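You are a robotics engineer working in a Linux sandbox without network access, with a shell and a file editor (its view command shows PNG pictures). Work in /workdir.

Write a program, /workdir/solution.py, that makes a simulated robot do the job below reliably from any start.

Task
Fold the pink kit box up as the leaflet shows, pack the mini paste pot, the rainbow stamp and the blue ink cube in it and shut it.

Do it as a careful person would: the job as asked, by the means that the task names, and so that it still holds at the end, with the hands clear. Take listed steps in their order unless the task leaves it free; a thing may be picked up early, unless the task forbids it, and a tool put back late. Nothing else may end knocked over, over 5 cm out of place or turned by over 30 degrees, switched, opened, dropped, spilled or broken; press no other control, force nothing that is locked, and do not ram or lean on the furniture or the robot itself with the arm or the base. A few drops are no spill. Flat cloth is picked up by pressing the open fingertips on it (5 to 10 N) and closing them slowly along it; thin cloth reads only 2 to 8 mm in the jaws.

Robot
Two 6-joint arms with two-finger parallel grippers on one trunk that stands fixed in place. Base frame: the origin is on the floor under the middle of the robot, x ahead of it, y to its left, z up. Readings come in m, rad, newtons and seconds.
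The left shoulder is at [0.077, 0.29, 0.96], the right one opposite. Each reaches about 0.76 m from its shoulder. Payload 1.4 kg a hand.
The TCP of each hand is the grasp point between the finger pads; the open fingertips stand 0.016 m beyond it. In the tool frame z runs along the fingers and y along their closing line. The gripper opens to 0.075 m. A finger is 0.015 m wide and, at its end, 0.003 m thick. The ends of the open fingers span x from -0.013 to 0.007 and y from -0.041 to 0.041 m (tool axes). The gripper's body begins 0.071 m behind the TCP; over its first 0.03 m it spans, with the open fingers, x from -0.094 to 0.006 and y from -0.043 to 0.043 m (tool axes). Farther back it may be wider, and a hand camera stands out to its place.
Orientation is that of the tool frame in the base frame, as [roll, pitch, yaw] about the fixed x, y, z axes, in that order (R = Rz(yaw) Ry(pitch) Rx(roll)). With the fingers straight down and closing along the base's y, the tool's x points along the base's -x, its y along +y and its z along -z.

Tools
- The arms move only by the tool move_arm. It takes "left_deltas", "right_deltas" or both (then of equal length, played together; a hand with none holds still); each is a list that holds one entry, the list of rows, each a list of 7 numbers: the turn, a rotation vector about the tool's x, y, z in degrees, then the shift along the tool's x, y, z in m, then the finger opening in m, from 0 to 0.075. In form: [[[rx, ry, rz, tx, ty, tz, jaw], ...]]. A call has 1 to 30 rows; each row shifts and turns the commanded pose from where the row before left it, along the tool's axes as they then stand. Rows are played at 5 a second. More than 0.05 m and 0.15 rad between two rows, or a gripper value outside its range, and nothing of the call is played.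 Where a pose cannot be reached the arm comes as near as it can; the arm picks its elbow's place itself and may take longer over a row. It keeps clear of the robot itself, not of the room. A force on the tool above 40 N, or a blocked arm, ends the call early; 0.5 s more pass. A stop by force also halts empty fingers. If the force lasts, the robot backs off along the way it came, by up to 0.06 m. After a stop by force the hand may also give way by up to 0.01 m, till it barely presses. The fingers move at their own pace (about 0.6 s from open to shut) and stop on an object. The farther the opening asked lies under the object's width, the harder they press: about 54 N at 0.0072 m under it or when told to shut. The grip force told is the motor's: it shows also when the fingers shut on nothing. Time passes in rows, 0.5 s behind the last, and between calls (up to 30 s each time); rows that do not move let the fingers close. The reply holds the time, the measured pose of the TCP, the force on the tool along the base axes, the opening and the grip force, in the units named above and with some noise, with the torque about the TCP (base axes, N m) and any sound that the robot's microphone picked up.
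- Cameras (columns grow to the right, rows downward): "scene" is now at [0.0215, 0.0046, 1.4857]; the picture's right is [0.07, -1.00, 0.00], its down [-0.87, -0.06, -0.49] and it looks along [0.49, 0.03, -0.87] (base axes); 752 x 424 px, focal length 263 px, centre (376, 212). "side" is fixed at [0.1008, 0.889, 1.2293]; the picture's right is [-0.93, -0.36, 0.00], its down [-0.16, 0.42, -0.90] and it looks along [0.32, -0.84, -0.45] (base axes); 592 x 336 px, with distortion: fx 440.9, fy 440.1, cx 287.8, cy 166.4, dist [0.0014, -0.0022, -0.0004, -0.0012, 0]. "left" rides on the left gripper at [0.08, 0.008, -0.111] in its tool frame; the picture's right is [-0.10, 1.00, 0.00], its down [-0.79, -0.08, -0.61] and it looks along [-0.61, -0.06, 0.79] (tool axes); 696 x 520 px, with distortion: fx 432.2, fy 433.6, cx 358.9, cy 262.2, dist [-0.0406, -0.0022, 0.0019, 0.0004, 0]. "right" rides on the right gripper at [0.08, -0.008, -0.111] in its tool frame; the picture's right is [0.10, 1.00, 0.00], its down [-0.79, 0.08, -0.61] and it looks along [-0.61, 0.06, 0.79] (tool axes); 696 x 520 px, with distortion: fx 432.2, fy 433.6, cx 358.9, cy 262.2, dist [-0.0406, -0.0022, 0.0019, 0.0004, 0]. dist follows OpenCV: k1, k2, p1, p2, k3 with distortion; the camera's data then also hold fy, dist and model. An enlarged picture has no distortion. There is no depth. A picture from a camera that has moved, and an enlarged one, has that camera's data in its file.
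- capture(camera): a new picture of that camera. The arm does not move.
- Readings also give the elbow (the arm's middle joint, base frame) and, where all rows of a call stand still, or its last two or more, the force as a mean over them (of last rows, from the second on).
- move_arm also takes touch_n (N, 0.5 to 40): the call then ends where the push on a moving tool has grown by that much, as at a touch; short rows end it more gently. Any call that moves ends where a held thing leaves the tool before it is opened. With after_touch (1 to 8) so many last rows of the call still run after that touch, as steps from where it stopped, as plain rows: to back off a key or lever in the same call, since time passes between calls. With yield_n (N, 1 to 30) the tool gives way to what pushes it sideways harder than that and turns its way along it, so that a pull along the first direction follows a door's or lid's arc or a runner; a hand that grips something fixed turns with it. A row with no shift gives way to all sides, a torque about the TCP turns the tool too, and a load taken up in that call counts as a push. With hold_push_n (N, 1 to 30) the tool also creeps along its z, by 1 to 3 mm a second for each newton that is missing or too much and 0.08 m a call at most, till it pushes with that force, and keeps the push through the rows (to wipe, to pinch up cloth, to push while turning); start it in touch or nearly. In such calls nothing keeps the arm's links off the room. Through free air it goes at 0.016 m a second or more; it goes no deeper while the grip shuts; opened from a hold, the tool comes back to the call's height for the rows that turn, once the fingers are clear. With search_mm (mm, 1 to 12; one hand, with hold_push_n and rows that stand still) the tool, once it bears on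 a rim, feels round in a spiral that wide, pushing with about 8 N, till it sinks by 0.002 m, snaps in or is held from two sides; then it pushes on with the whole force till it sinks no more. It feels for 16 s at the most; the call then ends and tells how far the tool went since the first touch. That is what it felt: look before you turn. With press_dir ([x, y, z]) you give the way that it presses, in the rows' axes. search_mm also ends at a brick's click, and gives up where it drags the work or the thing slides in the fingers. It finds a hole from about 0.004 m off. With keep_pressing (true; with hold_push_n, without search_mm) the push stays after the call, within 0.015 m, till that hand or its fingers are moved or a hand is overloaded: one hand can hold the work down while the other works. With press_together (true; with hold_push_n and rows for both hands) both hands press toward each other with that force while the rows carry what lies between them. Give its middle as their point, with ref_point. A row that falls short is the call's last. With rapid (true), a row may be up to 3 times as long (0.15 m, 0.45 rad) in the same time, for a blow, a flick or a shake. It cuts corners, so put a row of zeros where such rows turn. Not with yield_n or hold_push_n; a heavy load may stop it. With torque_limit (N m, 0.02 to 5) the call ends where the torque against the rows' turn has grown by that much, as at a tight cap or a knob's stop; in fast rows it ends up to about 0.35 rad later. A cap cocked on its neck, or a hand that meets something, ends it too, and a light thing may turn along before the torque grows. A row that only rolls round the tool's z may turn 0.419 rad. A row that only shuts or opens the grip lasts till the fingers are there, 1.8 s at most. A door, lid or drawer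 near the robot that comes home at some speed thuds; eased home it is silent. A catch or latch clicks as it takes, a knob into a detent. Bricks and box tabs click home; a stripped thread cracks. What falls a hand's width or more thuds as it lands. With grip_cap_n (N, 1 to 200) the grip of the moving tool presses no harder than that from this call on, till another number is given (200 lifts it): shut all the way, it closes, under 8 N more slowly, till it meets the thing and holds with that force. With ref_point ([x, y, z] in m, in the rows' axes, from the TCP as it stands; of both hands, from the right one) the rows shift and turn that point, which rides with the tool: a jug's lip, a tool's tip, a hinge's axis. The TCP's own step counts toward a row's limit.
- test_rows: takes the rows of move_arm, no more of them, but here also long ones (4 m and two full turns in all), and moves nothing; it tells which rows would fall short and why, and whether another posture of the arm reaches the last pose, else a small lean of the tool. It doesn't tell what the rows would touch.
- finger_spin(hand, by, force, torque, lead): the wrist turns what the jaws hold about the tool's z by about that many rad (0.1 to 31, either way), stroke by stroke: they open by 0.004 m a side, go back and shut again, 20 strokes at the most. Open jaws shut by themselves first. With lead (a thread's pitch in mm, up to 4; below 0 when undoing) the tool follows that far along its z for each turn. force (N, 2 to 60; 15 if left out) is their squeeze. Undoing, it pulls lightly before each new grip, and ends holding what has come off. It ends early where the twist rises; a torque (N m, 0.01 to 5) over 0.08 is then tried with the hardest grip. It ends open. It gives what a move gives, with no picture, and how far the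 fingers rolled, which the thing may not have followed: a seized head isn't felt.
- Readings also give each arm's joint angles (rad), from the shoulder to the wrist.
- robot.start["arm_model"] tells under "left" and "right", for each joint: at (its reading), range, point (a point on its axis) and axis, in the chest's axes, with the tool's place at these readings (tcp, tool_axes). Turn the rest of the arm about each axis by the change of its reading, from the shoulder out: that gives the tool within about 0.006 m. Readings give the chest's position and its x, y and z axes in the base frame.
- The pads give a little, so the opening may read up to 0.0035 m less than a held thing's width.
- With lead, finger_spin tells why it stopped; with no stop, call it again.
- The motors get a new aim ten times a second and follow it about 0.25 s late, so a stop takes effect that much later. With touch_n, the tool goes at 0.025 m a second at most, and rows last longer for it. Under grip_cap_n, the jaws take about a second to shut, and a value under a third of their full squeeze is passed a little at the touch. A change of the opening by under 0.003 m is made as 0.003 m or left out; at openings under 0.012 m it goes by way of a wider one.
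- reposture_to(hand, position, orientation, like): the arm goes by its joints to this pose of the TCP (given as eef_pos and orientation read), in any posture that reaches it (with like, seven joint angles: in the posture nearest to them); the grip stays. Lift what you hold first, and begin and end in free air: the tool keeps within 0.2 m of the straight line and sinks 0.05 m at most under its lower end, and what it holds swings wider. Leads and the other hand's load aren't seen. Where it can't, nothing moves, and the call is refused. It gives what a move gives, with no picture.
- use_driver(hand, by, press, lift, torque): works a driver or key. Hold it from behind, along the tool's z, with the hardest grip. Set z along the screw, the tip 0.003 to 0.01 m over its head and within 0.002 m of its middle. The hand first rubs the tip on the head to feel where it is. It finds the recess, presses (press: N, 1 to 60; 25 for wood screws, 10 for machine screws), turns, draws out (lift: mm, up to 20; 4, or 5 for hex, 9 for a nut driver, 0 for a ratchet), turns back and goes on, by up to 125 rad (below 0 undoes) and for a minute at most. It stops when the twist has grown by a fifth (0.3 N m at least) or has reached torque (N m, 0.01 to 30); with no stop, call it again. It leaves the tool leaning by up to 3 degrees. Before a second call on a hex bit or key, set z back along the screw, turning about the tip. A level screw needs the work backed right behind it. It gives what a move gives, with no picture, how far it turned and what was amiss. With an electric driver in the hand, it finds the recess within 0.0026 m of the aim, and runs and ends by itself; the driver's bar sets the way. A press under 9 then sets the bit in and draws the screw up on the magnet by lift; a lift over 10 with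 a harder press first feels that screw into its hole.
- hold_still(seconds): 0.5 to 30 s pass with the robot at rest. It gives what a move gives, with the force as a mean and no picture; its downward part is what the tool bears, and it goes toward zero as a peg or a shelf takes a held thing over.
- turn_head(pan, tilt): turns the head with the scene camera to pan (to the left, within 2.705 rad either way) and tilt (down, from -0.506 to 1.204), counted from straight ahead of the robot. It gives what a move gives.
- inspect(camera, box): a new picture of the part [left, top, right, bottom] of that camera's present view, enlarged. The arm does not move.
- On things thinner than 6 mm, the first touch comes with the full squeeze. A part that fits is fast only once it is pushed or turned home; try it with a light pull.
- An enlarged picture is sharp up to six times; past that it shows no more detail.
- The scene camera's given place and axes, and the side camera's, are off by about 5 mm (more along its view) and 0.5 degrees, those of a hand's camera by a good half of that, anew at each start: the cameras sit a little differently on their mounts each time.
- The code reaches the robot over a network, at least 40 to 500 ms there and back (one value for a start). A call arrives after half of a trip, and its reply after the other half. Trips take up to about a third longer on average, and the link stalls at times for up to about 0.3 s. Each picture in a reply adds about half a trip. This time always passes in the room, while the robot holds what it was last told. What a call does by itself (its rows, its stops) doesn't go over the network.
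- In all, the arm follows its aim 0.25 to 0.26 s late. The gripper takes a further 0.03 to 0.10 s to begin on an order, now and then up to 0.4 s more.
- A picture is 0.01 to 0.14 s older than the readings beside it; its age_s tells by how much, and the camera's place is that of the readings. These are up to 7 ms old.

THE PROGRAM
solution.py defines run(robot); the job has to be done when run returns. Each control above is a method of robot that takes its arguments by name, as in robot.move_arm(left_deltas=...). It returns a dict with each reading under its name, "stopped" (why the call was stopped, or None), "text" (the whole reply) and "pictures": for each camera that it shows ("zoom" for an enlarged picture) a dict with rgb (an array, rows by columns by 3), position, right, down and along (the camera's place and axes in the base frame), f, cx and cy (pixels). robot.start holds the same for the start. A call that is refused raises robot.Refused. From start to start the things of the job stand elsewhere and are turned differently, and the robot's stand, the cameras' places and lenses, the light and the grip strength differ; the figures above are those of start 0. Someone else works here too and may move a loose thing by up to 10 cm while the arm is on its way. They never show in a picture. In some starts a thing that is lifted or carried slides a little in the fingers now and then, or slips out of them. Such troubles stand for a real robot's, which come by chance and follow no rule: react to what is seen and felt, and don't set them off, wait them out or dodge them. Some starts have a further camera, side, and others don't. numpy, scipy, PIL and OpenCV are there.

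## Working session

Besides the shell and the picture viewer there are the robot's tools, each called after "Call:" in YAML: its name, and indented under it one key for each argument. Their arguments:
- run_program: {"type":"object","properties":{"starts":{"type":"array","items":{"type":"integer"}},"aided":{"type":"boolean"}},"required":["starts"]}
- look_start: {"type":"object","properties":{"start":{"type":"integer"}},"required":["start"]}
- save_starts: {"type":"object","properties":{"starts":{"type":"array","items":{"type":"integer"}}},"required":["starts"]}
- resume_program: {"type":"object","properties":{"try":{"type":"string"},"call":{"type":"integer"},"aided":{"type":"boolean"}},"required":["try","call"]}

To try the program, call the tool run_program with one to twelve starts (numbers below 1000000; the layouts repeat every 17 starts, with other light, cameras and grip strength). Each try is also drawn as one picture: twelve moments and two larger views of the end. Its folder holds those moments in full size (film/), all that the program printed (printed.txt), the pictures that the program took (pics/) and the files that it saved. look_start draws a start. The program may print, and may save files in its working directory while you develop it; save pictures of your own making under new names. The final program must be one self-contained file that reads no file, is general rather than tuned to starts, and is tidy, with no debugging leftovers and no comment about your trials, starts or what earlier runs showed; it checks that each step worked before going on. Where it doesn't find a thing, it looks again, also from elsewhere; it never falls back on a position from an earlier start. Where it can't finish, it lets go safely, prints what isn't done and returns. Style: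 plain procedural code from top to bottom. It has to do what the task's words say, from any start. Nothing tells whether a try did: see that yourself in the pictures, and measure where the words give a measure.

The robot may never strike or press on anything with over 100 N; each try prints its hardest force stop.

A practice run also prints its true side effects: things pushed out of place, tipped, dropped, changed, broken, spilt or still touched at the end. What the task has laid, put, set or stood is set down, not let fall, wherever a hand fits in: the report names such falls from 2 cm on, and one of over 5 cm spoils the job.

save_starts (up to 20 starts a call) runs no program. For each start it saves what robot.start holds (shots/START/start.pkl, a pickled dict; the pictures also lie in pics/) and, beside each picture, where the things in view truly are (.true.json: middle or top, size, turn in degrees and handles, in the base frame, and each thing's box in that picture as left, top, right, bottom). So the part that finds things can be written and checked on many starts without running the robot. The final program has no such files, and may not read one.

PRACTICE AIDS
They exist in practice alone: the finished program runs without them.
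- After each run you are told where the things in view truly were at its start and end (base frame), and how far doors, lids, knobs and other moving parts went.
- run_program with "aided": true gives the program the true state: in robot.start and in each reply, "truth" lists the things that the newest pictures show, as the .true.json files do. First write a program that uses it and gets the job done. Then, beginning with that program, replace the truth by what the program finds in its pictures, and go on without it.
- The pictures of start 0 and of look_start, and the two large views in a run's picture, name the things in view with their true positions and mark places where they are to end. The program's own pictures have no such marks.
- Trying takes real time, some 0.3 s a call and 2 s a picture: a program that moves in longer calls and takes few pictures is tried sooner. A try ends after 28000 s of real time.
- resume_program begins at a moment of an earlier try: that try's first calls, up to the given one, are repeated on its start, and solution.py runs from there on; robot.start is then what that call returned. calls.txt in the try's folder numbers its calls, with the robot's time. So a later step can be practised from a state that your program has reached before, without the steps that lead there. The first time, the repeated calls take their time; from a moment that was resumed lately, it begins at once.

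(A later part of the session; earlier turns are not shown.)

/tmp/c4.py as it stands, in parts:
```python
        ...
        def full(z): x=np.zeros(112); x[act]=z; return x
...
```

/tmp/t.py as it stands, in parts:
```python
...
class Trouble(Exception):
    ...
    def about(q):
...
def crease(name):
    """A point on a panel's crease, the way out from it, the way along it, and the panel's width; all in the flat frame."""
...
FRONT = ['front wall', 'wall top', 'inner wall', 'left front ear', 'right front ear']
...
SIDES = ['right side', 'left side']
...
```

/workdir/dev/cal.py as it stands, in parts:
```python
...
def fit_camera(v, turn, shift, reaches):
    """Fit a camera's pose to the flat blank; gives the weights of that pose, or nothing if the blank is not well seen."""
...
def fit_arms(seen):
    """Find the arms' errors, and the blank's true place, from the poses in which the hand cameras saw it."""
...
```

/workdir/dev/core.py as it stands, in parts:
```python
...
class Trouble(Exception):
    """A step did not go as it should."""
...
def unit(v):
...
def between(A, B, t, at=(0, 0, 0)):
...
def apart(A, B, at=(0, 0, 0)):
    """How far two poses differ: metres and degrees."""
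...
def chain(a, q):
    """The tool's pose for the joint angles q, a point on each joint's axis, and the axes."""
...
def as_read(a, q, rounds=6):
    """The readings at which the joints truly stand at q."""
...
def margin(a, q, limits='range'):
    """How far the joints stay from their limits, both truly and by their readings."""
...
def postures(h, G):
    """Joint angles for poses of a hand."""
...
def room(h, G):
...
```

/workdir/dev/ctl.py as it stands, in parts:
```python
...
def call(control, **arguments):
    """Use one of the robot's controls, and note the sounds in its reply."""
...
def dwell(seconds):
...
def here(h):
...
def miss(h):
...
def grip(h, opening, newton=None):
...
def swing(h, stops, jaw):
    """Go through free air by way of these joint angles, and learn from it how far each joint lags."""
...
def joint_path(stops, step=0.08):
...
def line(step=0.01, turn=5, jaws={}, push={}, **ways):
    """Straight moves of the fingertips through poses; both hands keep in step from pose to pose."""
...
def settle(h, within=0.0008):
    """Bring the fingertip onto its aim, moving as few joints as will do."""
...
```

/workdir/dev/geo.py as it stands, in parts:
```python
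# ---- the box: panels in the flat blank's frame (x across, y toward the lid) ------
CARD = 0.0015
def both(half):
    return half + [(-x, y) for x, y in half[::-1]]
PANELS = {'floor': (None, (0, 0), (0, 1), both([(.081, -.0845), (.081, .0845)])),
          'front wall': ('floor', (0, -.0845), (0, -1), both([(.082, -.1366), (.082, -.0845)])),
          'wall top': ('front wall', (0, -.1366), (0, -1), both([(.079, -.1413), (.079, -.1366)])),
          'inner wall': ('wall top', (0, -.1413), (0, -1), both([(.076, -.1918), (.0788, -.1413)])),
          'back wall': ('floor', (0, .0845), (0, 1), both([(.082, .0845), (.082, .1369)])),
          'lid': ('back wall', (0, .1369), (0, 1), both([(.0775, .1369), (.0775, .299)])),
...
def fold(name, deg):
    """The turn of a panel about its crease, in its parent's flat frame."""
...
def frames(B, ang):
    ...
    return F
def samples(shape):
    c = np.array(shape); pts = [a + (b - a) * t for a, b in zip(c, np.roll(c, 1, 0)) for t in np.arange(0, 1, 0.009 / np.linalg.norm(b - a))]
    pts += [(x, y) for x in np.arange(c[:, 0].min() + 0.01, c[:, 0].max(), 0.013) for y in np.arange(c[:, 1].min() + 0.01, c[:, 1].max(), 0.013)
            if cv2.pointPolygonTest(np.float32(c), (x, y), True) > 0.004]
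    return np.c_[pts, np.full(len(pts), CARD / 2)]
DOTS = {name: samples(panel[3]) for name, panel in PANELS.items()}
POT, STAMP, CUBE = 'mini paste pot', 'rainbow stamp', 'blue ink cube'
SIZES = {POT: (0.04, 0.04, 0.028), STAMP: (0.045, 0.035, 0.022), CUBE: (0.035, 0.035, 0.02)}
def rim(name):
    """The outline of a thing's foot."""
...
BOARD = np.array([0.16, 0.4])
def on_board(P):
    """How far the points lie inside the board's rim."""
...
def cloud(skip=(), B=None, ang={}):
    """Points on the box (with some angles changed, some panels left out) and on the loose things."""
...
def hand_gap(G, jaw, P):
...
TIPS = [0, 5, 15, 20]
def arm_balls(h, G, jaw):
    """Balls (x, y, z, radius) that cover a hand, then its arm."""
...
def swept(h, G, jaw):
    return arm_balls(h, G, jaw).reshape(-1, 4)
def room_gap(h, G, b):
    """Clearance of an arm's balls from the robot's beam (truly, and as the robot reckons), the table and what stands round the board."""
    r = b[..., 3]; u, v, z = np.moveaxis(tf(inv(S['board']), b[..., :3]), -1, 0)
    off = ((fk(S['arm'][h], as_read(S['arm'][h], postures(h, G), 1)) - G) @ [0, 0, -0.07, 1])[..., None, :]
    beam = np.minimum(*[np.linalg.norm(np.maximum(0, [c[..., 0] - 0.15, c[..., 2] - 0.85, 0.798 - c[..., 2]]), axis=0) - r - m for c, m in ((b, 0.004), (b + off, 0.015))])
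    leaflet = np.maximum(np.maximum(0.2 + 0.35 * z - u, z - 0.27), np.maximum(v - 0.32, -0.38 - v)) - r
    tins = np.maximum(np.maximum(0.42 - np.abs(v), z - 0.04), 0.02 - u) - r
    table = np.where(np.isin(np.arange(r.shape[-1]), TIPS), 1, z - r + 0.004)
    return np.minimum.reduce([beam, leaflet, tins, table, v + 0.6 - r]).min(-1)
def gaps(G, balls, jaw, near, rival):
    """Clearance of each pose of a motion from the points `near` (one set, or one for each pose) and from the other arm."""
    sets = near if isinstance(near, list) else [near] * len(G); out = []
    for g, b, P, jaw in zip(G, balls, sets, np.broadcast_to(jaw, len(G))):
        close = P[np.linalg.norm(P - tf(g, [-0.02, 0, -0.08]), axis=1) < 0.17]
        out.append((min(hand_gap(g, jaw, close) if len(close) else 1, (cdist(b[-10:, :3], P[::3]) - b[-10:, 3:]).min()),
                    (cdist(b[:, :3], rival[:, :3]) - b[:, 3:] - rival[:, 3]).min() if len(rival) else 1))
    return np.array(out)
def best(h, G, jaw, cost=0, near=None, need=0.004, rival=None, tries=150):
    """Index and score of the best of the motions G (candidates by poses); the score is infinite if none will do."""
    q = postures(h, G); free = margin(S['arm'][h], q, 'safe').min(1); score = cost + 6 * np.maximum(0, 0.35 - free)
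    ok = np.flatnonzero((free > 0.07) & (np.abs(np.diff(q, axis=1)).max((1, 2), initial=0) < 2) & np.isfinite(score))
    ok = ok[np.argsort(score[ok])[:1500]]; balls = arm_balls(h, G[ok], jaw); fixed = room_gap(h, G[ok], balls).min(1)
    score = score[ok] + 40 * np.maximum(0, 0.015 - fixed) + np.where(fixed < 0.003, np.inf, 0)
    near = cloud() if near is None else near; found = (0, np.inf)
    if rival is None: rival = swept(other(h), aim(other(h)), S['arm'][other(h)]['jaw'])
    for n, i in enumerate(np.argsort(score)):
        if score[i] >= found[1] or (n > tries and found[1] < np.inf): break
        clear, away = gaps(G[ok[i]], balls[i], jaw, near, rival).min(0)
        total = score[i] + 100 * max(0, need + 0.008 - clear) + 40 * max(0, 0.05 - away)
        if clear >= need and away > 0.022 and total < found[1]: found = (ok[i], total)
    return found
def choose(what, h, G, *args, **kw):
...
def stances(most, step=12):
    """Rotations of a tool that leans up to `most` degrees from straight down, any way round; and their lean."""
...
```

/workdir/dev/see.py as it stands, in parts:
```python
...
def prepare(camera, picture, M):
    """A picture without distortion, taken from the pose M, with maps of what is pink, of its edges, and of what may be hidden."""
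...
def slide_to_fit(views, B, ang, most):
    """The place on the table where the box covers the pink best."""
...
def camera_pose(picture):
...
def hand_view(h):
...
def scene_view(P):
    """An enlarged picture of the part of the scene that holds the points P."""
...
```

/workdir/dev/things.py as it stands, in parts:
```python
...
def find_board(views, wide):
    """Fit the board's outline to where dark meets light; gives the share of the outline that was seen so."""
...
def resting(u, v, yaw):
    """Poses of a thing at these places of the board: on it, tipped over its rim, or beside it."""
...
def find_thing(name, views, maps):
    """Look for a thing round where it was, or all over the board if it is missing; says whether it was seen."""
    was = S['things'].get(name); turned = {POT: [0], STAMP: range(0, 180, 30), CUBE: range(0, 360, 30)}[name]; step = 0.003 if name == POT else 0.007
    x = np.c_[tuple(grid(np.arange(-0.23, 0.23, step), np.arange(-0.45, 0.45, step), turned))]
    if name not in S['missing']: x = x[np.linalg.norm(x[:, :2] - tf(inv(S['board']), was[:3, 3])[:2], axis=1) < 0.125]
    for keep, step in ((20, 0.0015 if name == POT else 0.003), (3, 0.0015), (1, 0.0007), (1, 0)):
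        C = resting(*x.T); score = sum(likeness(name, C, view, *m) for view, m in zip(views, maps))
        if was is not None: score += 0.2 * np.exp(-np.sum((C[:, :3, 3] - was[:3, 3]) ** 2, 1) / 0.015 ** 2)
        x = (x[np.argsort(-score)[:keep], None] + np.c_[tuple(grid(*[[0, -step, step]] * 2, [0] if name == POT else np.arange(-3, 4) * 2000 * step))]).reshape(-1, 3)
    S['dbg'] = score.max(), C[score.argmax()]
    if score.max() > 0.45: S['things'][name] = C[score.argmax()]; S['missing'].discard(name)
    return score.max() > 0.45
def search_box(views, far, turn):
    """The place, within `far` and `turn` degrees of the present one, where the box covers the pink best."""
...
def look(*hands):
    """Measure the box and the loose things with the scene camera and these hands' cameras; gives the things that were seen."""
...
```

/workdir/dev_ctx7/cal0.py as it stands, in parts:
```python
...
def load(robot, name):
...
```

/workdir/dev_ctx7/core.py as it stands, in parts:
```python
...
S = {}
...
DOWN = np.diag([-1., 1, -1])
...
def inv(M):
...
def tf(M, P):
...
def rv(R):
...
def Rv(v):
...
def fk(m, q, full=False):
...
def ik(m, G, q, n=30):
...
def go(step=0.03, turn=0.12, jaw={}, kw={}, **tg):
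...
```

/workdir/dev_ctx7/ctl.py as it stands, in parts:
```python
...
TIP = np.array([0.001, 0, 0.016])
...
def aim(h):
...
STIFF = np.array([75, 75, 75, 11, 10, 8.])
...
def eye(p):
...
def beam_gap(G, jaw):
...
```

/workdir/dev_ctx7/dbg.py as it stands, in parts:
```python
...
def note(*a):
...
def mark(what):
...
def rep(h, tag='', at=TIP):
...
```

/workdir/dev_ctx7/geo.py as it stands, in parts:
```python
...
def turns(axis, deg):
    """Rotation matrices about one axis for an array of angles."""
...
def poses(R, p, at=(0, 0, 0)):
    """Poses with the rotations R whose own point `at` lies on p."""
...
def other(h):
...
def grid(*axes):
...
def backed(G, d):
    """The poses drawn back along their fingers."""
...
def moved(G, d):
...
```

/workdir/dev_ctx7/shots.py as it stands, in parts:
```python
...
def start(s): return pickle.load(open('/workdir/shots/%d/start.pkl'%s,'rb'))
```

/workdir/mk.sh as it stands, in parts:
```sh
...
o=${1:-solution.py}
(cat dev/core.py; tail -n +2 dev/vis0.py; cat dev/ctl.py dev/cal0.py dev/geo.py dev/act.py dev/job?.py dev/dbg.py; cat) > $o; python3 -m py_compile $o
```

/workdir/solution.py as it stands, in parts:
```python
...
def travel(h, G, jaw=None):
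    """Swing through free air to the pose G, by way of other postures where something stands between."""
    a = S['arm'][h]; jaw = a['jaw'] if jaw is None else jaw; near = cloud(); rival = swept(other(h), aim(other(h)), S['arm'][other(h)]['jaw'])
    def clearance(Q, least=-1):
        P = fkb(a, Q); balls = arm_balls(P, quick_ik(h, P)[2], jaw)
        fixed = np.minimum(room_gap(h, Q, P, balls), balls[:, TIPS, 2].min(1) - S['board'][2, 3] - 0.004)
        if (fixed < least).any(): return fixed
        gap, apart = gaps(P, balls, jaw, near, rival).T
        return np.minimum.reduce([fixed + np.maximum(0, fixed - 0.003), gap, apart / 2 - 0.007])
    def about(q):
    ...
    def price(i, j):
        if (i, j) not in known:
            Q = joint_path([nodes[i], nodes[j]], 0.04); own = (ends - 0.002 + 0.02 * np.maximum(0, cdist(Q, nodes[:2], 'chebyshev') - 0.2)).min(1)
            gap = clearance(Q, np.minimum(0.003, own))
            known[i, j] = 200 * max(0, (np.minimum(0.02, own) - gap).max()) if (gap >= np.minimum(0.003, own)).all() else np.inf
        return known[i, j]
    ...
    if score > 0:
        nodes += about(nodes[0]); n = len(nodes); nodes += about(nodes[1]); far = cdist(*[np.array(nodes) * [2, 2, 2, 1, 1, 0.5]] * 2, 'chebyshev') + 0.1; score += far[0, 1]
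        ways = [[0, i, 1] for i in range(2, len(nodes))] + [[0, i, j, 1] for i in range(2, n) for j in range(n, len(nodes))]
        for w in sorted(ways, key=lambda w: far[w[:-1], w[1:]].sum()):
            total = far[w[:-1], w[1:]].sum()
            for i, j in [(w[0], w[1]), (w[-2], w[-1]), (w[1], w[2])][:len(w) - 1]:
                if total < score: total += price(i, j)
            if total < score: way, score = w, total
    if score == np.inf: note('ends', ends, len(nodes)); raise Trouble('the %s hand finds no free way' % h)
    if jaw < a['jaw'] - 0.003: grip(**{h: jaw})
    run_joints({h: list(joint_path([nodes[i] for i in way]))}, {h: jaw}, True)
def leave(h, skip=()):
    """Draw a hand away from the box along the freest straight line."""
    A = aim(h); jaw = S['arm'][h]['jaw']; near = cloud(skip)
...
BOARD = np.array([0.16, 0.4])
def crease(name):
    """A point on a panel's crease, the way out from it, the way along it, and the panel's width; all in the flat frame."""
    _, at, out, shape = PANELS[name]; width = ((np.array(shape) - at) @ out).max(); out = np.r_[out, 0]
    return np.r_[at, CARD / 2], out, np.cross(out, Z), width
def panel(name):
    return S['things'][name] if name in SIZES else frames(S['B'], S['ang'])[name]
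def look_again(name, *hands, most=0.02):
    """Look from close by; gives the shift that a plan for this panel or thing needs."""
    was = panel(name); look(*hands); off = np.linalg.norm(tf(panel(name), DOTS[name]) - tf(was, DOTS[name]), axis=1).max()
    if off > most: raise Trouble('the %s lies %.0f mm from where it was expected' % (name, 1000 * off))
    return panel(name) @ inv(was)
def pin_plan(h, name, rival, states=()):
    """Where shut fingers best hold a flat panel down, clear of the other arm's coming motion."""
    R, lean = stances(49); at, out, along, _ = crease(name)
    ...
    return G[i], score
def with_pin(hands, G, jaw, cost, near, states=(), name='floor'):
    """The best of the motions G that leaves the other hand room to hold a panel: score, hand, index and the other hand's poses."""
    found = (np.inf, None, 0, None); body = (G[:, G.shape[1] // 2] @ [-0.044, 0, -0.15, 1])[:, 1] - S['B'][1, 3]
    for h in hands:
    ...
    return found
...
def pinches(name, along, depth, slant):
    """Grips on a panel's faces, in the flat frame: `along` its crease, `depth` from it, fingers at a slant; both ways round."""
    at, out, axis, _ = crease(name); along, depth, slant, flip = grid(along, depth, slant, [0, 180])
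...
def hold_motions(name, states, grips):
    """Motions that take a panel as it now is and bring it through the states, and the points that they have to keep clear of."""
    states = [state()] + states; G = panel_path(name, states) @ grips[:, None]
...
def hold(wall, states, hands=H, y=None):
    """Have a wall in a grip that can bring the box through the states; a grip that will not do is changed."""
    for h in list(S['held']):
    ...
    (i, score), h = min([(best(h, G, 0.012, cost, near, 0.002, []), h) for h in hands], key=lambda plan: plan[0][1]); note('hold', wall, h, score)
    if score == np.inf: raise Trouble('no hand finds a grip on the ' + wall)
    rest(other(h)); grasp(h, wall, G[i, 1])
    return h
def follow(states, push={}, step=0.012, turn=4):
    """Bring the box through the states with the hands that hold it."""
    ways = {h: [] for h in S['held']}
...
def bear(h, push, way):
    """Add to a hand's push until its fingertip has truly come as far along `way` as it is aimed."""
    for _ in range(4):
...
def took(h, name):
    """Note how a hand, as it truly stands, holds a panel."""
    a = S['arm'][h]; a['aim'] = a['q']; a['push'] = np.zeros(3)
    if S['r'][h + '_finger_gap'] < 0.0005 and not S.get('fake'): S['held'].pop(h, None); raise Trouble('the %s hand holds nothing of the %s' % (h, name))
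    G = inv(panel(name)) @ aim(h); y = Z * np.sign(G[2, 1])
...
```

```bash
cd /workdir; python3 - <<'E'
s=open('dev/geo.py').read()
s=s.replace('''def room_gap(h, G, b):''','''def beam_gap(b):
    return np.linalg.norm(np.maximum(0, [b[..., 0] - 0.15, b[..., 2] - 0.85, 0.798 - b[..., 2]]), axis=0) - b[..., 3]
def may_push(h, G, force):
    """Whether the robot will take the commands that make a hand push so from the poses G."""
    a = S['arm'][h]; q = postures(h, G); M, P, A = chain(a, q); sent = as_read(a, q + np.cross(A, tf(M, TIP)[..., None, :] - P) @ force / STIFF, 1)
    return beam_gap(arm_balls(h, fk(a, sent), 0.02)).min(-1) > 0.018
def room_gap(h, G, b):''')
s=s.replace('''    beam = np.minimum(*[np.linalg.norm(np.maximum(0, [c[..., 0] - 0.15, c[..., 2] - 0.85, 0.798 - c[..., 2]]), axis=0) - r - m for c, m in ((b, 0.004), (b + off, 0.015))])
''','''    beam = np.minimum(beam_gap(b) - 0.004, beam_gap(b + off) - 0.015)
''')
s=s.replace('''def gaps(G''','''def rival_of(h):
    return swept(other(h), aim(other(h)), S['arm'][other(h)]['jaw'])
def gaps(G''').replace("swept(other(h), aim(other(h)), S['arm'][other(h)]['jaw'])\n    for","rival_of(h)\n    for")
s=s.replace('''def samples(shape)''','''def crease(name):
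    """A point on a panel's crease, the way out from it and the way along it, in the flat frame."""
    out = np.r_[PANELS[name][2], 0]
    return np.r_[PANELS[name][1], CARD / 2], out, np.cross(out, Z)
def state(B=None, ang={}):
    """The box's pose and angles, with some changes."""
    return (S['B'] if B is None else B), {**S['ang'], **ang}
def panel_path(name, states):
    return np.array([frames(B, ang)[name] for B, ang in states])
def panel(name):
    return S['things'][name] if name in SIZES else frames(S['B'], S['ang'])[name]
def samples(shape)''')
s=s.replace("CARD = 0.0015\n","CARD = 0.0015\nSIDES = ['right side', 'left side']\nFRONT = ['front wall', 'wall top', 'inner wall', 'left front ear', 'right front ear']\n")
open('dev/geo.py','w').write(s)
E
cat > dev/act.py <<'E'
# ---- moves -----------------------------------------------------------------------------
REST = {'left': poses(turns(Z, -65) @ turns(Y, -20) @ DOWN, np.array([0.25, 0.44, 0.95])), 'right': poses(turns(Z, 45) @ turns(Y, -28) @ DOWN, np.array([0.31, -0.27, 0.98]))}
BALL = np.array([0.001, 0, 0.0125])  # the middle of the shut fingers' end
def posture(h, G):
    return ik(S['arm'][h], G, postures(h, G))
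def clearance(h, Q, jaw, near, rival, least=-1):
    """How freely the arm stands at each of the joint angles Q; it stops short once some are under `least`."""
    G = fk(S['arm'][h], Q); balls = arm_balls(h, G, jaw); fixed = np.minimum(room_gap(h, G, balls), balls[:, TIPS, 2].min(1) - S['board'][2, 3] - 0.004)
    if (fixed < least).any(): return fixed
    clear, away = gaps(G, balls, jaw, near, rival).T
    return np.minimum.reduce([fixed + np.maximum(0, fixed - 0.003), clear, away / 2 - 0.007])
def detours(h, q, *around):
    """Free postures near the joint angles q."""
    a = S['arm'][h]; M = fk(a, q); R = M[:3, :3]; home = Y * np.sign(a['point'][0, 1])
    C = [poses(turn, M[:3, 3] + up * Z + aside * home - back * R[:, 2]) for aside, back in ((0, 0), (0, 0.05), (0.12, 0)) for up in (0, 0.05, 0.11, 0.18) for turn in (R, R @ Rv(rv(R.T @ DOWN) / 2))]
    Q = np.vstack([postures(h, np.array(C[2:] + [REST[h]])), q + np.random.default_rng(0).normal(size=(80, 6)) * [0.35, 0.3, 0.3, 0.3, 0.3, 0.4]]); Q = Q[margin(a, Q, 'safe') > 0.07]
    return list(Q[clearance(h, Q, *around) > 0.015][:30])
def travel(h, G, jaw=None):
    """Swing through free air to the pose G, by way of other postures where something stands between."""
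    a = S['arm'][h]; jaw = a['jaw'] if jaw is None else jaw; around = max(jaw, gap(h) * (jaw == a['jaw'])), cloud(), rival_of(h)
    nodes = [a['aim'], posture(h, G)]; ends = clearance(h, np.array(nodes), *around); known = {}
    def price(i, j):
        if (i, j) not in known:
            Q = joint_path([nodes[i], nodes[j]], 0.04); own = (ends - 0.002 + 0.02 * np.maximum(0, cdist(Q, nodes[:2], 'chebyshev') - 0.2)).min(1); least = np.minimum(0.003, own)
            clear = clearance(h, Q, *around, least); known[i, j] = 200 * max(0, (np.minimum(0.02, own) - clear).max()) if (clear >= least).all() else np.inf
        return known[i, j]
    way, score = [0, 1], price(0, 1)
    if score > 0:
        nodes += detours(h, nodes[0], *around); n = len(nodes); nodes += detours(h, nodes[1], *around); far = cdist(*[np.array(nodes) * [2, 2, 2, 1, 1, 0.5]] * 2, 'chebyshev') + 0.1; score += far[0, 1]
        ways = [[0, i, 1] for i in range(2, len(nodes))] + [[0, i, j, 1] for i in range(2, n) for j in range(n, len(nodes))]
        for w in sorted(ways, key=lambda w: far[w[:-1], w[1:]].sum()):
            total = far[w[:-1], w[1:]].sum()
            for i, j in [(w[0], w[1]), (w[-2], w[-1]), (w[1], w[2])][:len(w) - 1]:
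                if total < score: total += price(i, j)
            if total < score: way, score = w, total
    if score == np.inf: note('ends', ends, len(nodes)); raise Trouble('the %s hand finds no free way' % h)
    if jaw < a['jaw'] - 0.003: grip(h, jaw)
    swing(h, [nodes[i] for i in way[1:]], jaw)
def leave(h):
    """Draw a hand away from the box along the freest straight line."""
    A = aim(h); jaw = S['arm'][h]['jaw']; near = cloud(); a, b, d = grid([-0.8, -0.4, 0, 0.4, 0.8], [-0.8, -0.4, 0, 0.4, 0.8], [0.05, 0.08])
    way = np.c_[a, b, -np.ones(len(a))] @ A[:3, :3].T; way = unit(np.vstack([way, way + Z])) * np.r_[d, d][:, None]
    G = moved(A, way[:, None] * np.array([0.15, 0.3, 0.5, 0.75, 1])[:, None]); clear = hand_gap(G, jaw, near[np.linalg.norm(near - A[:3, 3], axis=1) < 0.25])
    cost = (np.maximum(0, [0.004, 0.006, 0.01, 0.015, 0.025] - clear) * [600, 400, 200, 100, 100]).sum(1) + np.where(way[:, 2] < 0, np.inf, 0) + 0.3 * np.tile(np.hypot(a, b), 2)
    i, score = best(h, G[:, 2:], jaw, cost, near, -0.01)
    line(**{h: G[i if score < np.inf else (cost + 30 * np.maximum(0, 0.05 - room(h, G).min(1))).argmin(), -1]})
def resting_now(h):
    return np.abs(aim(h) - REST[h]).max() < 0.01
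def rest(h):
    if not resting_now(h): travel(h, REST[h], 0.075 * (hand_gap(aim(h), 0.075, cloud()) > 0.01) or None)
def view_poses(h, target, far):
    """Poses from which a hand's camera sees a point past its fingers, and the way that it then looks."""
    R = stances(49)[0]; mount = S['arm'][h]['mount']; way = R @ unit(mount[:3, :3] @ [0, -0.25, 1])
    return poses(R, target - far * way, mount[:3, 3]), way
def view(h, target):
    """Look at a point from aslant with a hand's camera."""
    G, way = view_poses(h, target, 0.3); cost = 10 * np.abs(0.85 + way[:, 2]) + 0.2 * np.abs(postures(h, G) - S['arm'][h]['aim']).max(1)
    travel(h, G[choose('look', h, G[:, None], 0.075, cost, need=0.03)], 0.075)
    return look(h)
def look_again(name, h, most=0.02):
    """Look from close by; gives the shift that a plan for this panel or thing needs."""
    was = panel(name); seen = look(h); off = np.linalg.norm(tf(panel(name), DOTS[name]) - tf(was, DOTS[name]), axis=1).max()
    if name in SIZES and name not in seen: S['missing'].add(name); raise Trouble('the %s is not to be seen' % name)
    if name == POT: return poses(np.eye(3), panel(name)[:3, 3] - was[:3, 3]) if off < most else look_again(name, h, -1) if 0 else None
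    if off > most: raise Trouble('the %s lies %.0f mm from where it was expected' % (name, 1000 * off))
    return panel(name) @ inv(was)
def bear(h, push, way):
    """Add to a hand's push until its fingertip has truly come as far along `way` as it is aimed."""
    for _ in range(4):
        short = -miss(h) @ way
        if abs(short) < 0.001: break
        push = push + way * np.clip(200 * short + 0.5 * np.sign(short), -2, 2); press(h, push)
def press(h, push=(0, 0, 0), rows=2):
    """Push without moving, or stop pushing."""
    line(**{h: [aim(h)] * rows}, push={h: push})
# ---- holding the box down with shut fingers ---------------------------------------------------
def pin_plan(h, name, rival, states=()):
    """Where shut fingers best hold a flat panel down, clear of the other arm's coming motion."""
    R, lean = stances(49); at, out, along = crease(name)
    s, r, k = grid(np.arange(-2, 3) * 0.025, np.arange(-2, 3) * 0.025 if name == 'floor' else [0.02, 0.028], range(len(R))); k = k.astype(int)
    P = tf(panel(name), at + s[:, None] * along + r[:, None] * out + CARD / 2 * Z); G = poses(R[k], P + 0.003 * Z, BALL); G = np.stack([moved(G, 0.075 * Z), G], 1)
    away = cdist(tf(G[:, 1], [-0.03, 0, -0.11]), rival[::3, :3]).min(1)
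    cost = lean[k] / 40 + 6 * np.hypot(s, r) + 25 * np.maximum(0, 0.17 - away) + np.where((on_board(P) > 0.012) & may_push(h, G[:, 1], -18 * Z), 0, np.inf)
    i, score = best(h, G, 0, cost, [cloud([name]), np.vstack([cloud([name], *s) for s in [state(), *states]])], rival=rival)
    return G[i], score
def with_pin(hands, G, jaw, cost, near, states=(), name='floor'):
    """The best of the motions G that leaves the other hand room to hold a panel: score, hand, index and the other hand's poses."""
    found = (np.inf, None, 0, None); body = tf(G[:, G.shape[1] // 2], [-0.044, 0, -0.15])[:, 1] - S['B'][1, 3]
    for h in hands:
        across = np.maximum(0, 0.15 + body * (1 if h == 'right' else -1)); tried = set()
        for shy in (2, 12, 40):
            i, score = best(h, G, jaw, cost + shy * across, near, 0.002, [], 30); score -= shy * across[i]
            if score >= found[0] or i in tried: continue
            P, more = pin_plan(other(h), name, swept(h, G[i], jaw), states); tried.add(i)
            if score + more < found[0]: found = (score + more, h, i, P)
    return found
def pin(h, G, force=16):
    line(**{h: moved(G, 0.008 * Z)}, step=0.02); line(**{h: G}, step=0.004); press(h, -force * Z, 3)
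def unpin(h):
    press(h, rows=3); line(**{h: moved(aim(h), 0.075 * Z)}, step=0.02)
# ---- holding the box by a panel -----------------------------------------------------------------
def pinches(name, along, depth, slant):
    """Grips on a panel's faces, in the flat frame: `along` its crease, `depth` from it, fingers at a slant; both ways round."""
    at, out, axis = crease(name); along, depth, slant, flip = grid(along, depth, slant, [0, 180]); R = turns(Z, slant) @ np.array([axis, Z, -out]).T @ turns(Z, flip)
    return poses(R, at + along[:, None] * axis + depth[:, None] * out), along, slant
def wall_grips(name):
    G, along, slant = pinches(name, np.arange(-0.06, 0.061, 0.015), [0.036], np.arange(-50, 51, 10))
    return moved(G, 0.0023 * Z * (name == 'front wall')), np.abs(slant) / 40 + 8 * np.abs(along)
def hold_motions(name, states, grips):
    """Motions that take a panel as it now is and bring it through the states, and the points that they have to keep clear of."""
    states = [state()] + states; G = panel_path(name, states) @ grips[:, None]
    return np.concatenate([backed(G[:, :1], 0.05), G], 1), [cloud(FRONT if name in FRONT else [name], *s) for s in states[:1] + states]
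def can_follow(h, states):
    name, held = S['held'][h]; G, near = hold_motions(name, states, held[None])
    return best(h, G[:, 1:], 0.006, 0, near[1:], 0.001)[1] < 6
def took(h, name):
    """Note how a hand, as it truly stands, holds a panel."""
    a = S['arm'][h]; a.update(aim=a['q'], push=np.zeros(3))
    if gap(h) < 0.0005: S['held'].pop(h, None); raise Trouble('the %s hand holds nothing of the %s' % (h, name))
    G = inv(panel(name)) @ aim(h); y = Z * np.sign(G[2, 1])
    S['held'][h] = (name, poses(Rv(np.cross(G[:3, 1], y)) @ G[:3, :3], np.r_[G[:2, 3], CARD / 2 + 0.0023 * (name == 'front wall')]))
def grasp(h, name, G, jaw=0.03):
    travel(h, backed(G, 0.045), jaw); G = look_again(name, h) @ G
    line(**{h: backed(G, 0.032)}); settle(h, 0.0015); line(**{h: G}, step=0.007); settle(h, 0.0015); grip(h, 0, 200); took(h, name); rep(h, 'held')
def hold(wall, states, hands=H, y=None):
    """Have a wall in a grip that can bring the box through the states; a grip that will not do is changed."""
    for h in list(S['held']):
        if can_follow(h, states): return h
        let_go(h); rest(h); look(h)
    grips, cost = wall_grips(wall); G, near = hold_motions(wall, states, grips)
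    if y is not None: cost = cost + 25 * np.abs(grips[:, 1, 3] - y)
    (i, score), h = min([(best(h, G, 0.012, cost, near, 0.002, []), h) for h in hands], key=lambda plan: plan[0][1]); note('hold', wall, h, score)
    if score == np.inf: raise Trouble('no hand finds a grip on the ' + wall)
    rest(other(h)); grasp(h, wall, G[i, 1])
    return h
def follow(states, push={}):
    """Bring the box through the states with the hands that hold it."""
    ways = {h: [] for h in S['held']}
    for B, ang in states:
        n = int((max(abs(ang[k] - S['ang'][k]) for k in ang) + apart(B, S['B'])[1]) / 8) + 1
        steps = [(between(S['B'], B, t), {k: S['ang'][k] * (1 - t) + ang[k] * t for k in ang}) for t in np.arange(1, n + 1) / n]
        for h, (name, held) in S['held'].items(): ways[h] += list(panel_path(name, steps) @ held)
        S['B'], S['ang'] = B, dict(ang)
    line(step=0.012, turn=4, push=push, **ways)
def let_go(h):
    del S['held'][h]; press(h); grip(h, 0.024); leave(h)
E
python3 - <<'E'
s=open('/workdir/dev/act.py').read()
s=s.replace("""    if name == POT: return poses(np.eye(3), panel(name)[:3, 3] - was[:3, 3]) if off < most else look_again(name, h, -1) if 0 else None
""","")
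s=s.replace("""was = panel(name); seen = look(h); off = np.linalg.norm(tf(panel(name), DOTS[name]) - tf(was, DOTS[name]), axis=1).max()
    if name in SIZES and name not in seen: S['missing'].add(name); raise Trouble('the %s is not to be seen' % name)
""","""was = panel(name); seen = look(h); off = np.linalg.norm(tf(panel(name), DOTS[name]) - tf(was, DOTS[name]), axis=1).max()
    if name in SIZES and name not in seen: S['missing'].add(name); raise Trouble('the %s is not to be seen' % name)
""")
open('/workdir/dev/act.py','w').write(s)
s=open('/workdir/dev/things.py').read()
s=s.replace("""    if score.max() > 0.45: S['things'][name] = C[score.argmax()]; S['missing'].discard(name)
    return score.max() > 0.45
""","""    if score.max() < 0.45: return False
    C = C[score.argmax()] @ poses(turns(Z, np.arange(0, 360, {POT: 1, STAMP: 180, CUBE: 180}[name])), np.zeros((1, 3)))
    S['things'][name] = C[0 if was is None else (C[:, :3, 0] @ was[:3, 0]).argmax()]; S['missing'].discard(name)
    return True
""")
open('/workdir/dev/things.py','w').write(s)
E
cat > dev/job1.py <<'E'
# ---- the sides --------------------------------------------------------------------------
def overhang(y):
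    """How far the blank's near edge stands out over the board's rim."""
    return -BOARD[0] - tf(inv(S['board']) @ S['B'], np.stack([0 * y - 0.1332, y, 0 * y], -1))[..., 0]
def slide_blank(way):
    """Draw the blank toward the robot by its far edge."""
    B = S['B']; y, lean, out = grid(np.arange(-0.08, 0.095, 0.015), np.arange(0, 50, 6), [0.005, 0.008, 0.012]); jaw = 0.05
    R = B[:3, :3] @ turns(Y, -lean) @ DOWN; at = [0.004, 0, 0.016]; P = lambda x, z, aside=0: tf(B, np.c_[x + 0 * y, y + aside, z + 0 * y])
    G = np.stack([poses(R, P(0.1332 + out, 0.035), at), poses(R, P(0.1332 + out, 0), at), poses(R, P(0.1352 - way, 0), at)], 1)
    inside = np.minimum(on_board(P(0.1332 + out, 0, -jaw / 2)), on_board(P(0.1332 + out, 0, jaw / 2)))
    cost = lean / 30 + 15 * np.abs(y - 0.04) + 150 * (0.012 - out) + np.where(inside < 0.002, np.inf, 0)
    (i, score), h = min([(best(h, G, jaw, cost, cloud(PANELS), rival=[]), h) for h in H], key=lambda plan: plan[0][1])
    if score == np.inf: raise Trouble('no hand reaches the far edge of the blank')
    G = G[i]; note('slide', h, way, y[i], lean[i], out[i]); rest(other(h)); travel(h, G[0], jaw); G = look_again('floor', h, 0.006) @ G; B = S['B']
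    line(**{h: moved(G[1], 0.005 * Z)}); settle(h); line(**{h: [G[1]] * 3}, push={h: -4 * Z}); push = B[:3, :3] @ [-3, 0, -4]; goal = G[2]
    for _ in range(3):
        line(**{h: goal}, step=0.004, push={h: push}); short = (tf(here(h), at) - tf(G[2], at)) @ B[:3, 0]
        if short < 0.004: break
        goal = moved(goal, -min(short, 0.012) * B[:3, 0])
    line(**{h: [moved(here(h), 0.004 * Z)] * 2}); line(**{h: moved(aim(h), 0.04 * Z)}, step=0.02); S['B'] = moved(B, -way * B[:3, 0])
LIFT_JAW = 0.04
def lift_plan():
    """How the inner face of the right hand's outer finger can raise the near side by its overhanging edge: score, poses, lean, and the left hand's poses."""
    B = S['B']; y, lean, slant, flip = grid(np.arange(-0.06, 0.061, 0.02), [11, 16, 21], np.arange(-36, 37, 12), [0, 180])
    R = B[:3, :3] @ turns(Y, -lean) @ turns(X, slant) @ turns(Z, 90 + flip) @ DOWN; at = np.c_[0 * y + 0.001, -np.sign(R[:, :, 1] @ B[:3, 0]) * LIFT_JAW / 2, 0 * y + 0.0095]
    t = np.radians((90 - lean)[:, None] * np.linspace(0, 1, 13)); x = -0.081 - 0.0525 * np.c_[np.full((len(y), 2), 1.15), np.cos(t)]; z = np.c_[0 * y + 0.04, 0 * y, 0.0525 * np.sin(t)] + 0.0005
    G = poses(R[:, None], tf(B, np.stack([x, y[:, None] + 0 * x, z], -1)), at[:, None])
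    cost = (21 - lean) / 15 + np.abs(slant) / 30 + 10 * np.abs(y) + np.where(overhang(y) < 0.009, np.inf, 60 * np.maximum(0, 0.015 - overhang(y)))
    score, _, i, P = with_pin(['right'], G[:, [0, 1, 8, 14]], LIFT_JAW, cost, cloud(PANELS)); note('lift', score)
    return score, G[i], lean[i], P
def lift_near_side(G, lean, P):
    """The left hand holds the floor down; the right one presses on the near side's edge, lifts it by friction and takes it."""
    h = 'right'; travel(h, G[0], LIFT_JAW); travel('left', P[0], 0); G = look_again('floor', h, 0.006) @ G; B = S['B']; pin('left', P[1], 18)
    line(right=moved(G[1], 0.008 * Z)); settle(h); line(right=G[1], step=0.003); S['loose'].add('left side')
    t = np.radians(np.linspace(0, 90 - lean, 13)); inward = np.minimum(7.5, 4.5 * np.tan(np.maximum(0, np.radians(68 - lean) - t))); round_ = np.minimum(2.8, 10 * t)
    F = np.c_[inward * np.cos(t) + round_ * np.sin(t), 0 * t, round_ * np.cos(t) - inward * np.sin(t)] @ B[:3, :3].T
    line(right=G[2], step=0.002, push={h: F[0] / 3}); press(h, F[0], 3); line(right=list(G[3:]), step=0.02, push={h: F[1:]}); rep(h, 'up')
    S['ang']['left side'] = 90 - lean; deep = backed(G[-1], -0.02); line(right=deep, step=0.004, push={h: F[-1] / 2 + 2 * deep[:3, 2]}); rep(h, 'deep')
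    across = np.sign(G[0, :3, 1] @ B[:3, 0]) * G[0, :3, 1]
    line(right=moved(deep, across * (0.001 - LIFT_JAW / 2)), step=0.0041, jaws={h: [0.032, 0.024, 0.016, 0, 0]}, push={h: F[-1] / 2})
    grip(h, 0, 200); took(h, 'left side'); rep(h, 'shut'); unpin('left'); rest('left')
def capture_motions(name, gain):
    """Motions in which open jaws come over a side's edge, steeper than it by `gain` degrees, and bend it up as they shut."""
    grips, along, slant = pinches(name, np.arange(-0.06, 0.061, 0.015), [0.04], np.arange(-50, 51, 10)); end = S['ang'][name] + gain
    edge = np.r_[np.array(PANELS[name][2]) * 0.1332, CARD / 2]; jaws = np.linspace(0.027 * np.tan(np.radians(gain)), 0, 6)
    E = tf(S['B'] @ fold(name, end - np.degrees(np.arctan(jaws / 0.027))), edge); F = S['B'] @ fold(name, end); G = moved((F @ grips)[:, None], E - E[-1] + F[:3, 2] * jaws[:, None] / 2)
    return np.concatenate([backed(G[:, :1], 0.045), G], 1), grips, np.abs(slant) / 35 + 10 * np.abs(along), jaws
def capture_plan(name, hands, gains, states):
    """The best way to take a side and bring it through the states: score, hand, gain, poses and openings."""
    found = (np.inf,); near = [cloud([name, 'floor'])] * 3 + [cloud([name], *s) for s in states]; F = panel_path(name, states)
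    for gain in gains:
        G, grips, cost, jaws = capture_motions(name, gain); P = np.concatenate([G[:, [0, 1, -1]], F @ grips[:, None]], 1); cost = cost + gain / 12
        for h in hands:
            if gain / 12 > found[0]: break
            i, score = best(h, P, np.r_[[jaws[0] + 0.016] * 2, np.full(1 + len(F), 0.004)], cost, near, 0.002, None if len(hands) == 1 else [], 30)
            if score < found[0]: found = (score, h, gain, G[i], jaws)
    return found
def capture(name, h, gain, G, jaws):
    travel(h, G[0], np.clip(jaws[0] + 0.016, 0.03, 0.075)); G = look_again(name, h, 0.01) @ G; S['loose'].add(name)
    line(**{h: backed(G[1], 0.03)}); settle(h, 0.0015); line(**{h: G[1]}, step=0.006); settle(h, 0.002); rep(h, 'over')
    if gain > 5: line(**{h: list(G[1:])}, step=1, jaws={h: np.where(jaws < 0.012, 0, jaws)})
    grip(h, 0, 200); S['ang'][name] += gain; took(h, name); rep(h, 'captured')
def tip_blank():
    """The right hand presses the overhanging edge down, so that the blank tips up and the left one can take the far side."""
    B = S['B']; out = overhang(np.array([-0.08, 0.08])).max(); deg = np.degrees(np.arcsin(0.008 / max(out, 0.012))) - 2; pivot = -BOARD[0] * X
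    up = S['board'] @ poses(turns(Y, -deg), pivot, pivot) @ inv(S['board']) @ B; R, lean = stances(25); skip = ['left side', 'left front ear', 'left back ear']
    y, k = grid(np.arange(-0.07, 0.071, 0.02), range(len(R))); k = k.astype(int); P = np.c_[0 * y - 0.1285, y, 0 * y + CARD]
    G = poses(R[k, None], np.stack([tf(B, P) + 0.04 * Z, tf(B, P), tf(up, P), tf(B, P) + 0.03 * Z, tf(B, P) + [0.02, -0.15, 0.06]], 1) + 0.0035 * Z, BALL)
    G = G[choose('tip the blank up', 'right', G, 0, lean[k] / 20 + 200 * (out - overhang(y)) + 8 * np.abs(y + 0.03), [cloud(skip)] * 2 + [cloud(skip, up)] * 3)]
    travel('right', G[0], 0); look_again('floor', 'right', 0.004); line(right=moved(G[1], 0.006 * Z)); settle('right')
    line(right=[G[1], G[2]], step=0.002, push={'right': -3 * Z}); press('right', -6 * Z, 3); S['B'] = up; S['held']['right'] = None; rep('right', 'tipped'); look('left')
    score, *plan = capture_plan('right side', ['left'], range(36, 69, 4), [state(ang={'right side': 75})]); note('capture', score, *plan[:2])
    if score == np.inf: raise Trouble('the left hand finds no way to take the far side')
    capture('right side', *plan); del S['held']['right']; press('right'); line(right=list(G[3:])); rest('right'); follow([state(B, {'right side': max(75, S['ang']['right side'] + deg)})])
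def first_side():
    """Slide the blank over the board's rim, then get hold of one side: the near one by its edge, or else the far one by tipping it up."""
    for _ in range(6):
        score, *plan = lift_plan(); B = S['B']; way = 0.016 - overhang(np.array(-0.04))
        if score < 7: return lift_near_side(*plan)
        S['B'] = moved(B, -way * S['board'][:3, 0]); hopeless = way < 0.004 or lift_plan()[0] > 6; S['B'] = B
        if hopeless: way = 0.018 - overhang(np.array([-0.08, 0.08])).max()
        if hopeless and way < 0.003: return tip_blank()
        slide_blank(way); rest('left'); rest('right'); look(*H)
    raise Trouble("the blank does not slide over the board's rim")
def footprint(boxes):
    return np.vstack([tf(B, DOTS[n]) for B in boxes for n in PANELS])[::2, :2]
def placement():
    """Where the box is best folded: before the robot, on the board, and clear of what stands about."""
    x, y, yaw = grid(np.arange(0.35, 0.46, 0.01), np.arange(-0.04, 0.2, 0.01), np.arange(18, 37, 3)); B = poses(turns(Z, yaw), np.c_[x, y, 0 * x + S['board'][2, 3]])
    inside = on_board(tf(B, [[0.081, 0.02, 0], [-0.081, 0.02, 0], [0, -0.0845, 0], [0, 0.0845, 0]])).min(1)
    u, v, _ = tf(inv(S['board']) @ B, [[0.1222, 0.276, 0], [0.0615, 0.3422, 0], [0.1332, -0.14, 0], [0.1332, 0.14, 0], [-0.0615, 0.3422, 0]]).T
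    P = tf(inv(B), [M[:3, 3] for M in S['things'].values()]); crowded = (cdist(P.reshape(-1, 3)[:, :2], footprint([np.eye(4)])).min(1) < 0.041).reshape(len(B), -1).sum(1)
    cost = 0.5 * crowded + ((x - 0.385) / 0.025) ** 2 + ((y - 0.05) / 0.04) ** 2 + ((yaw - 24) / 6) ** 2 + np.where((inside < 0.012) | (u.max(0) > 0.19) | (v.max(0) > 0.42), np.inf, 0)
    note('place', *[v[cost.argmin()] for v in (x, y, yaw)])
    return B[cost.argmin()]
def carry(wall, B):
    """Take the box by a wall and set it down at B."""
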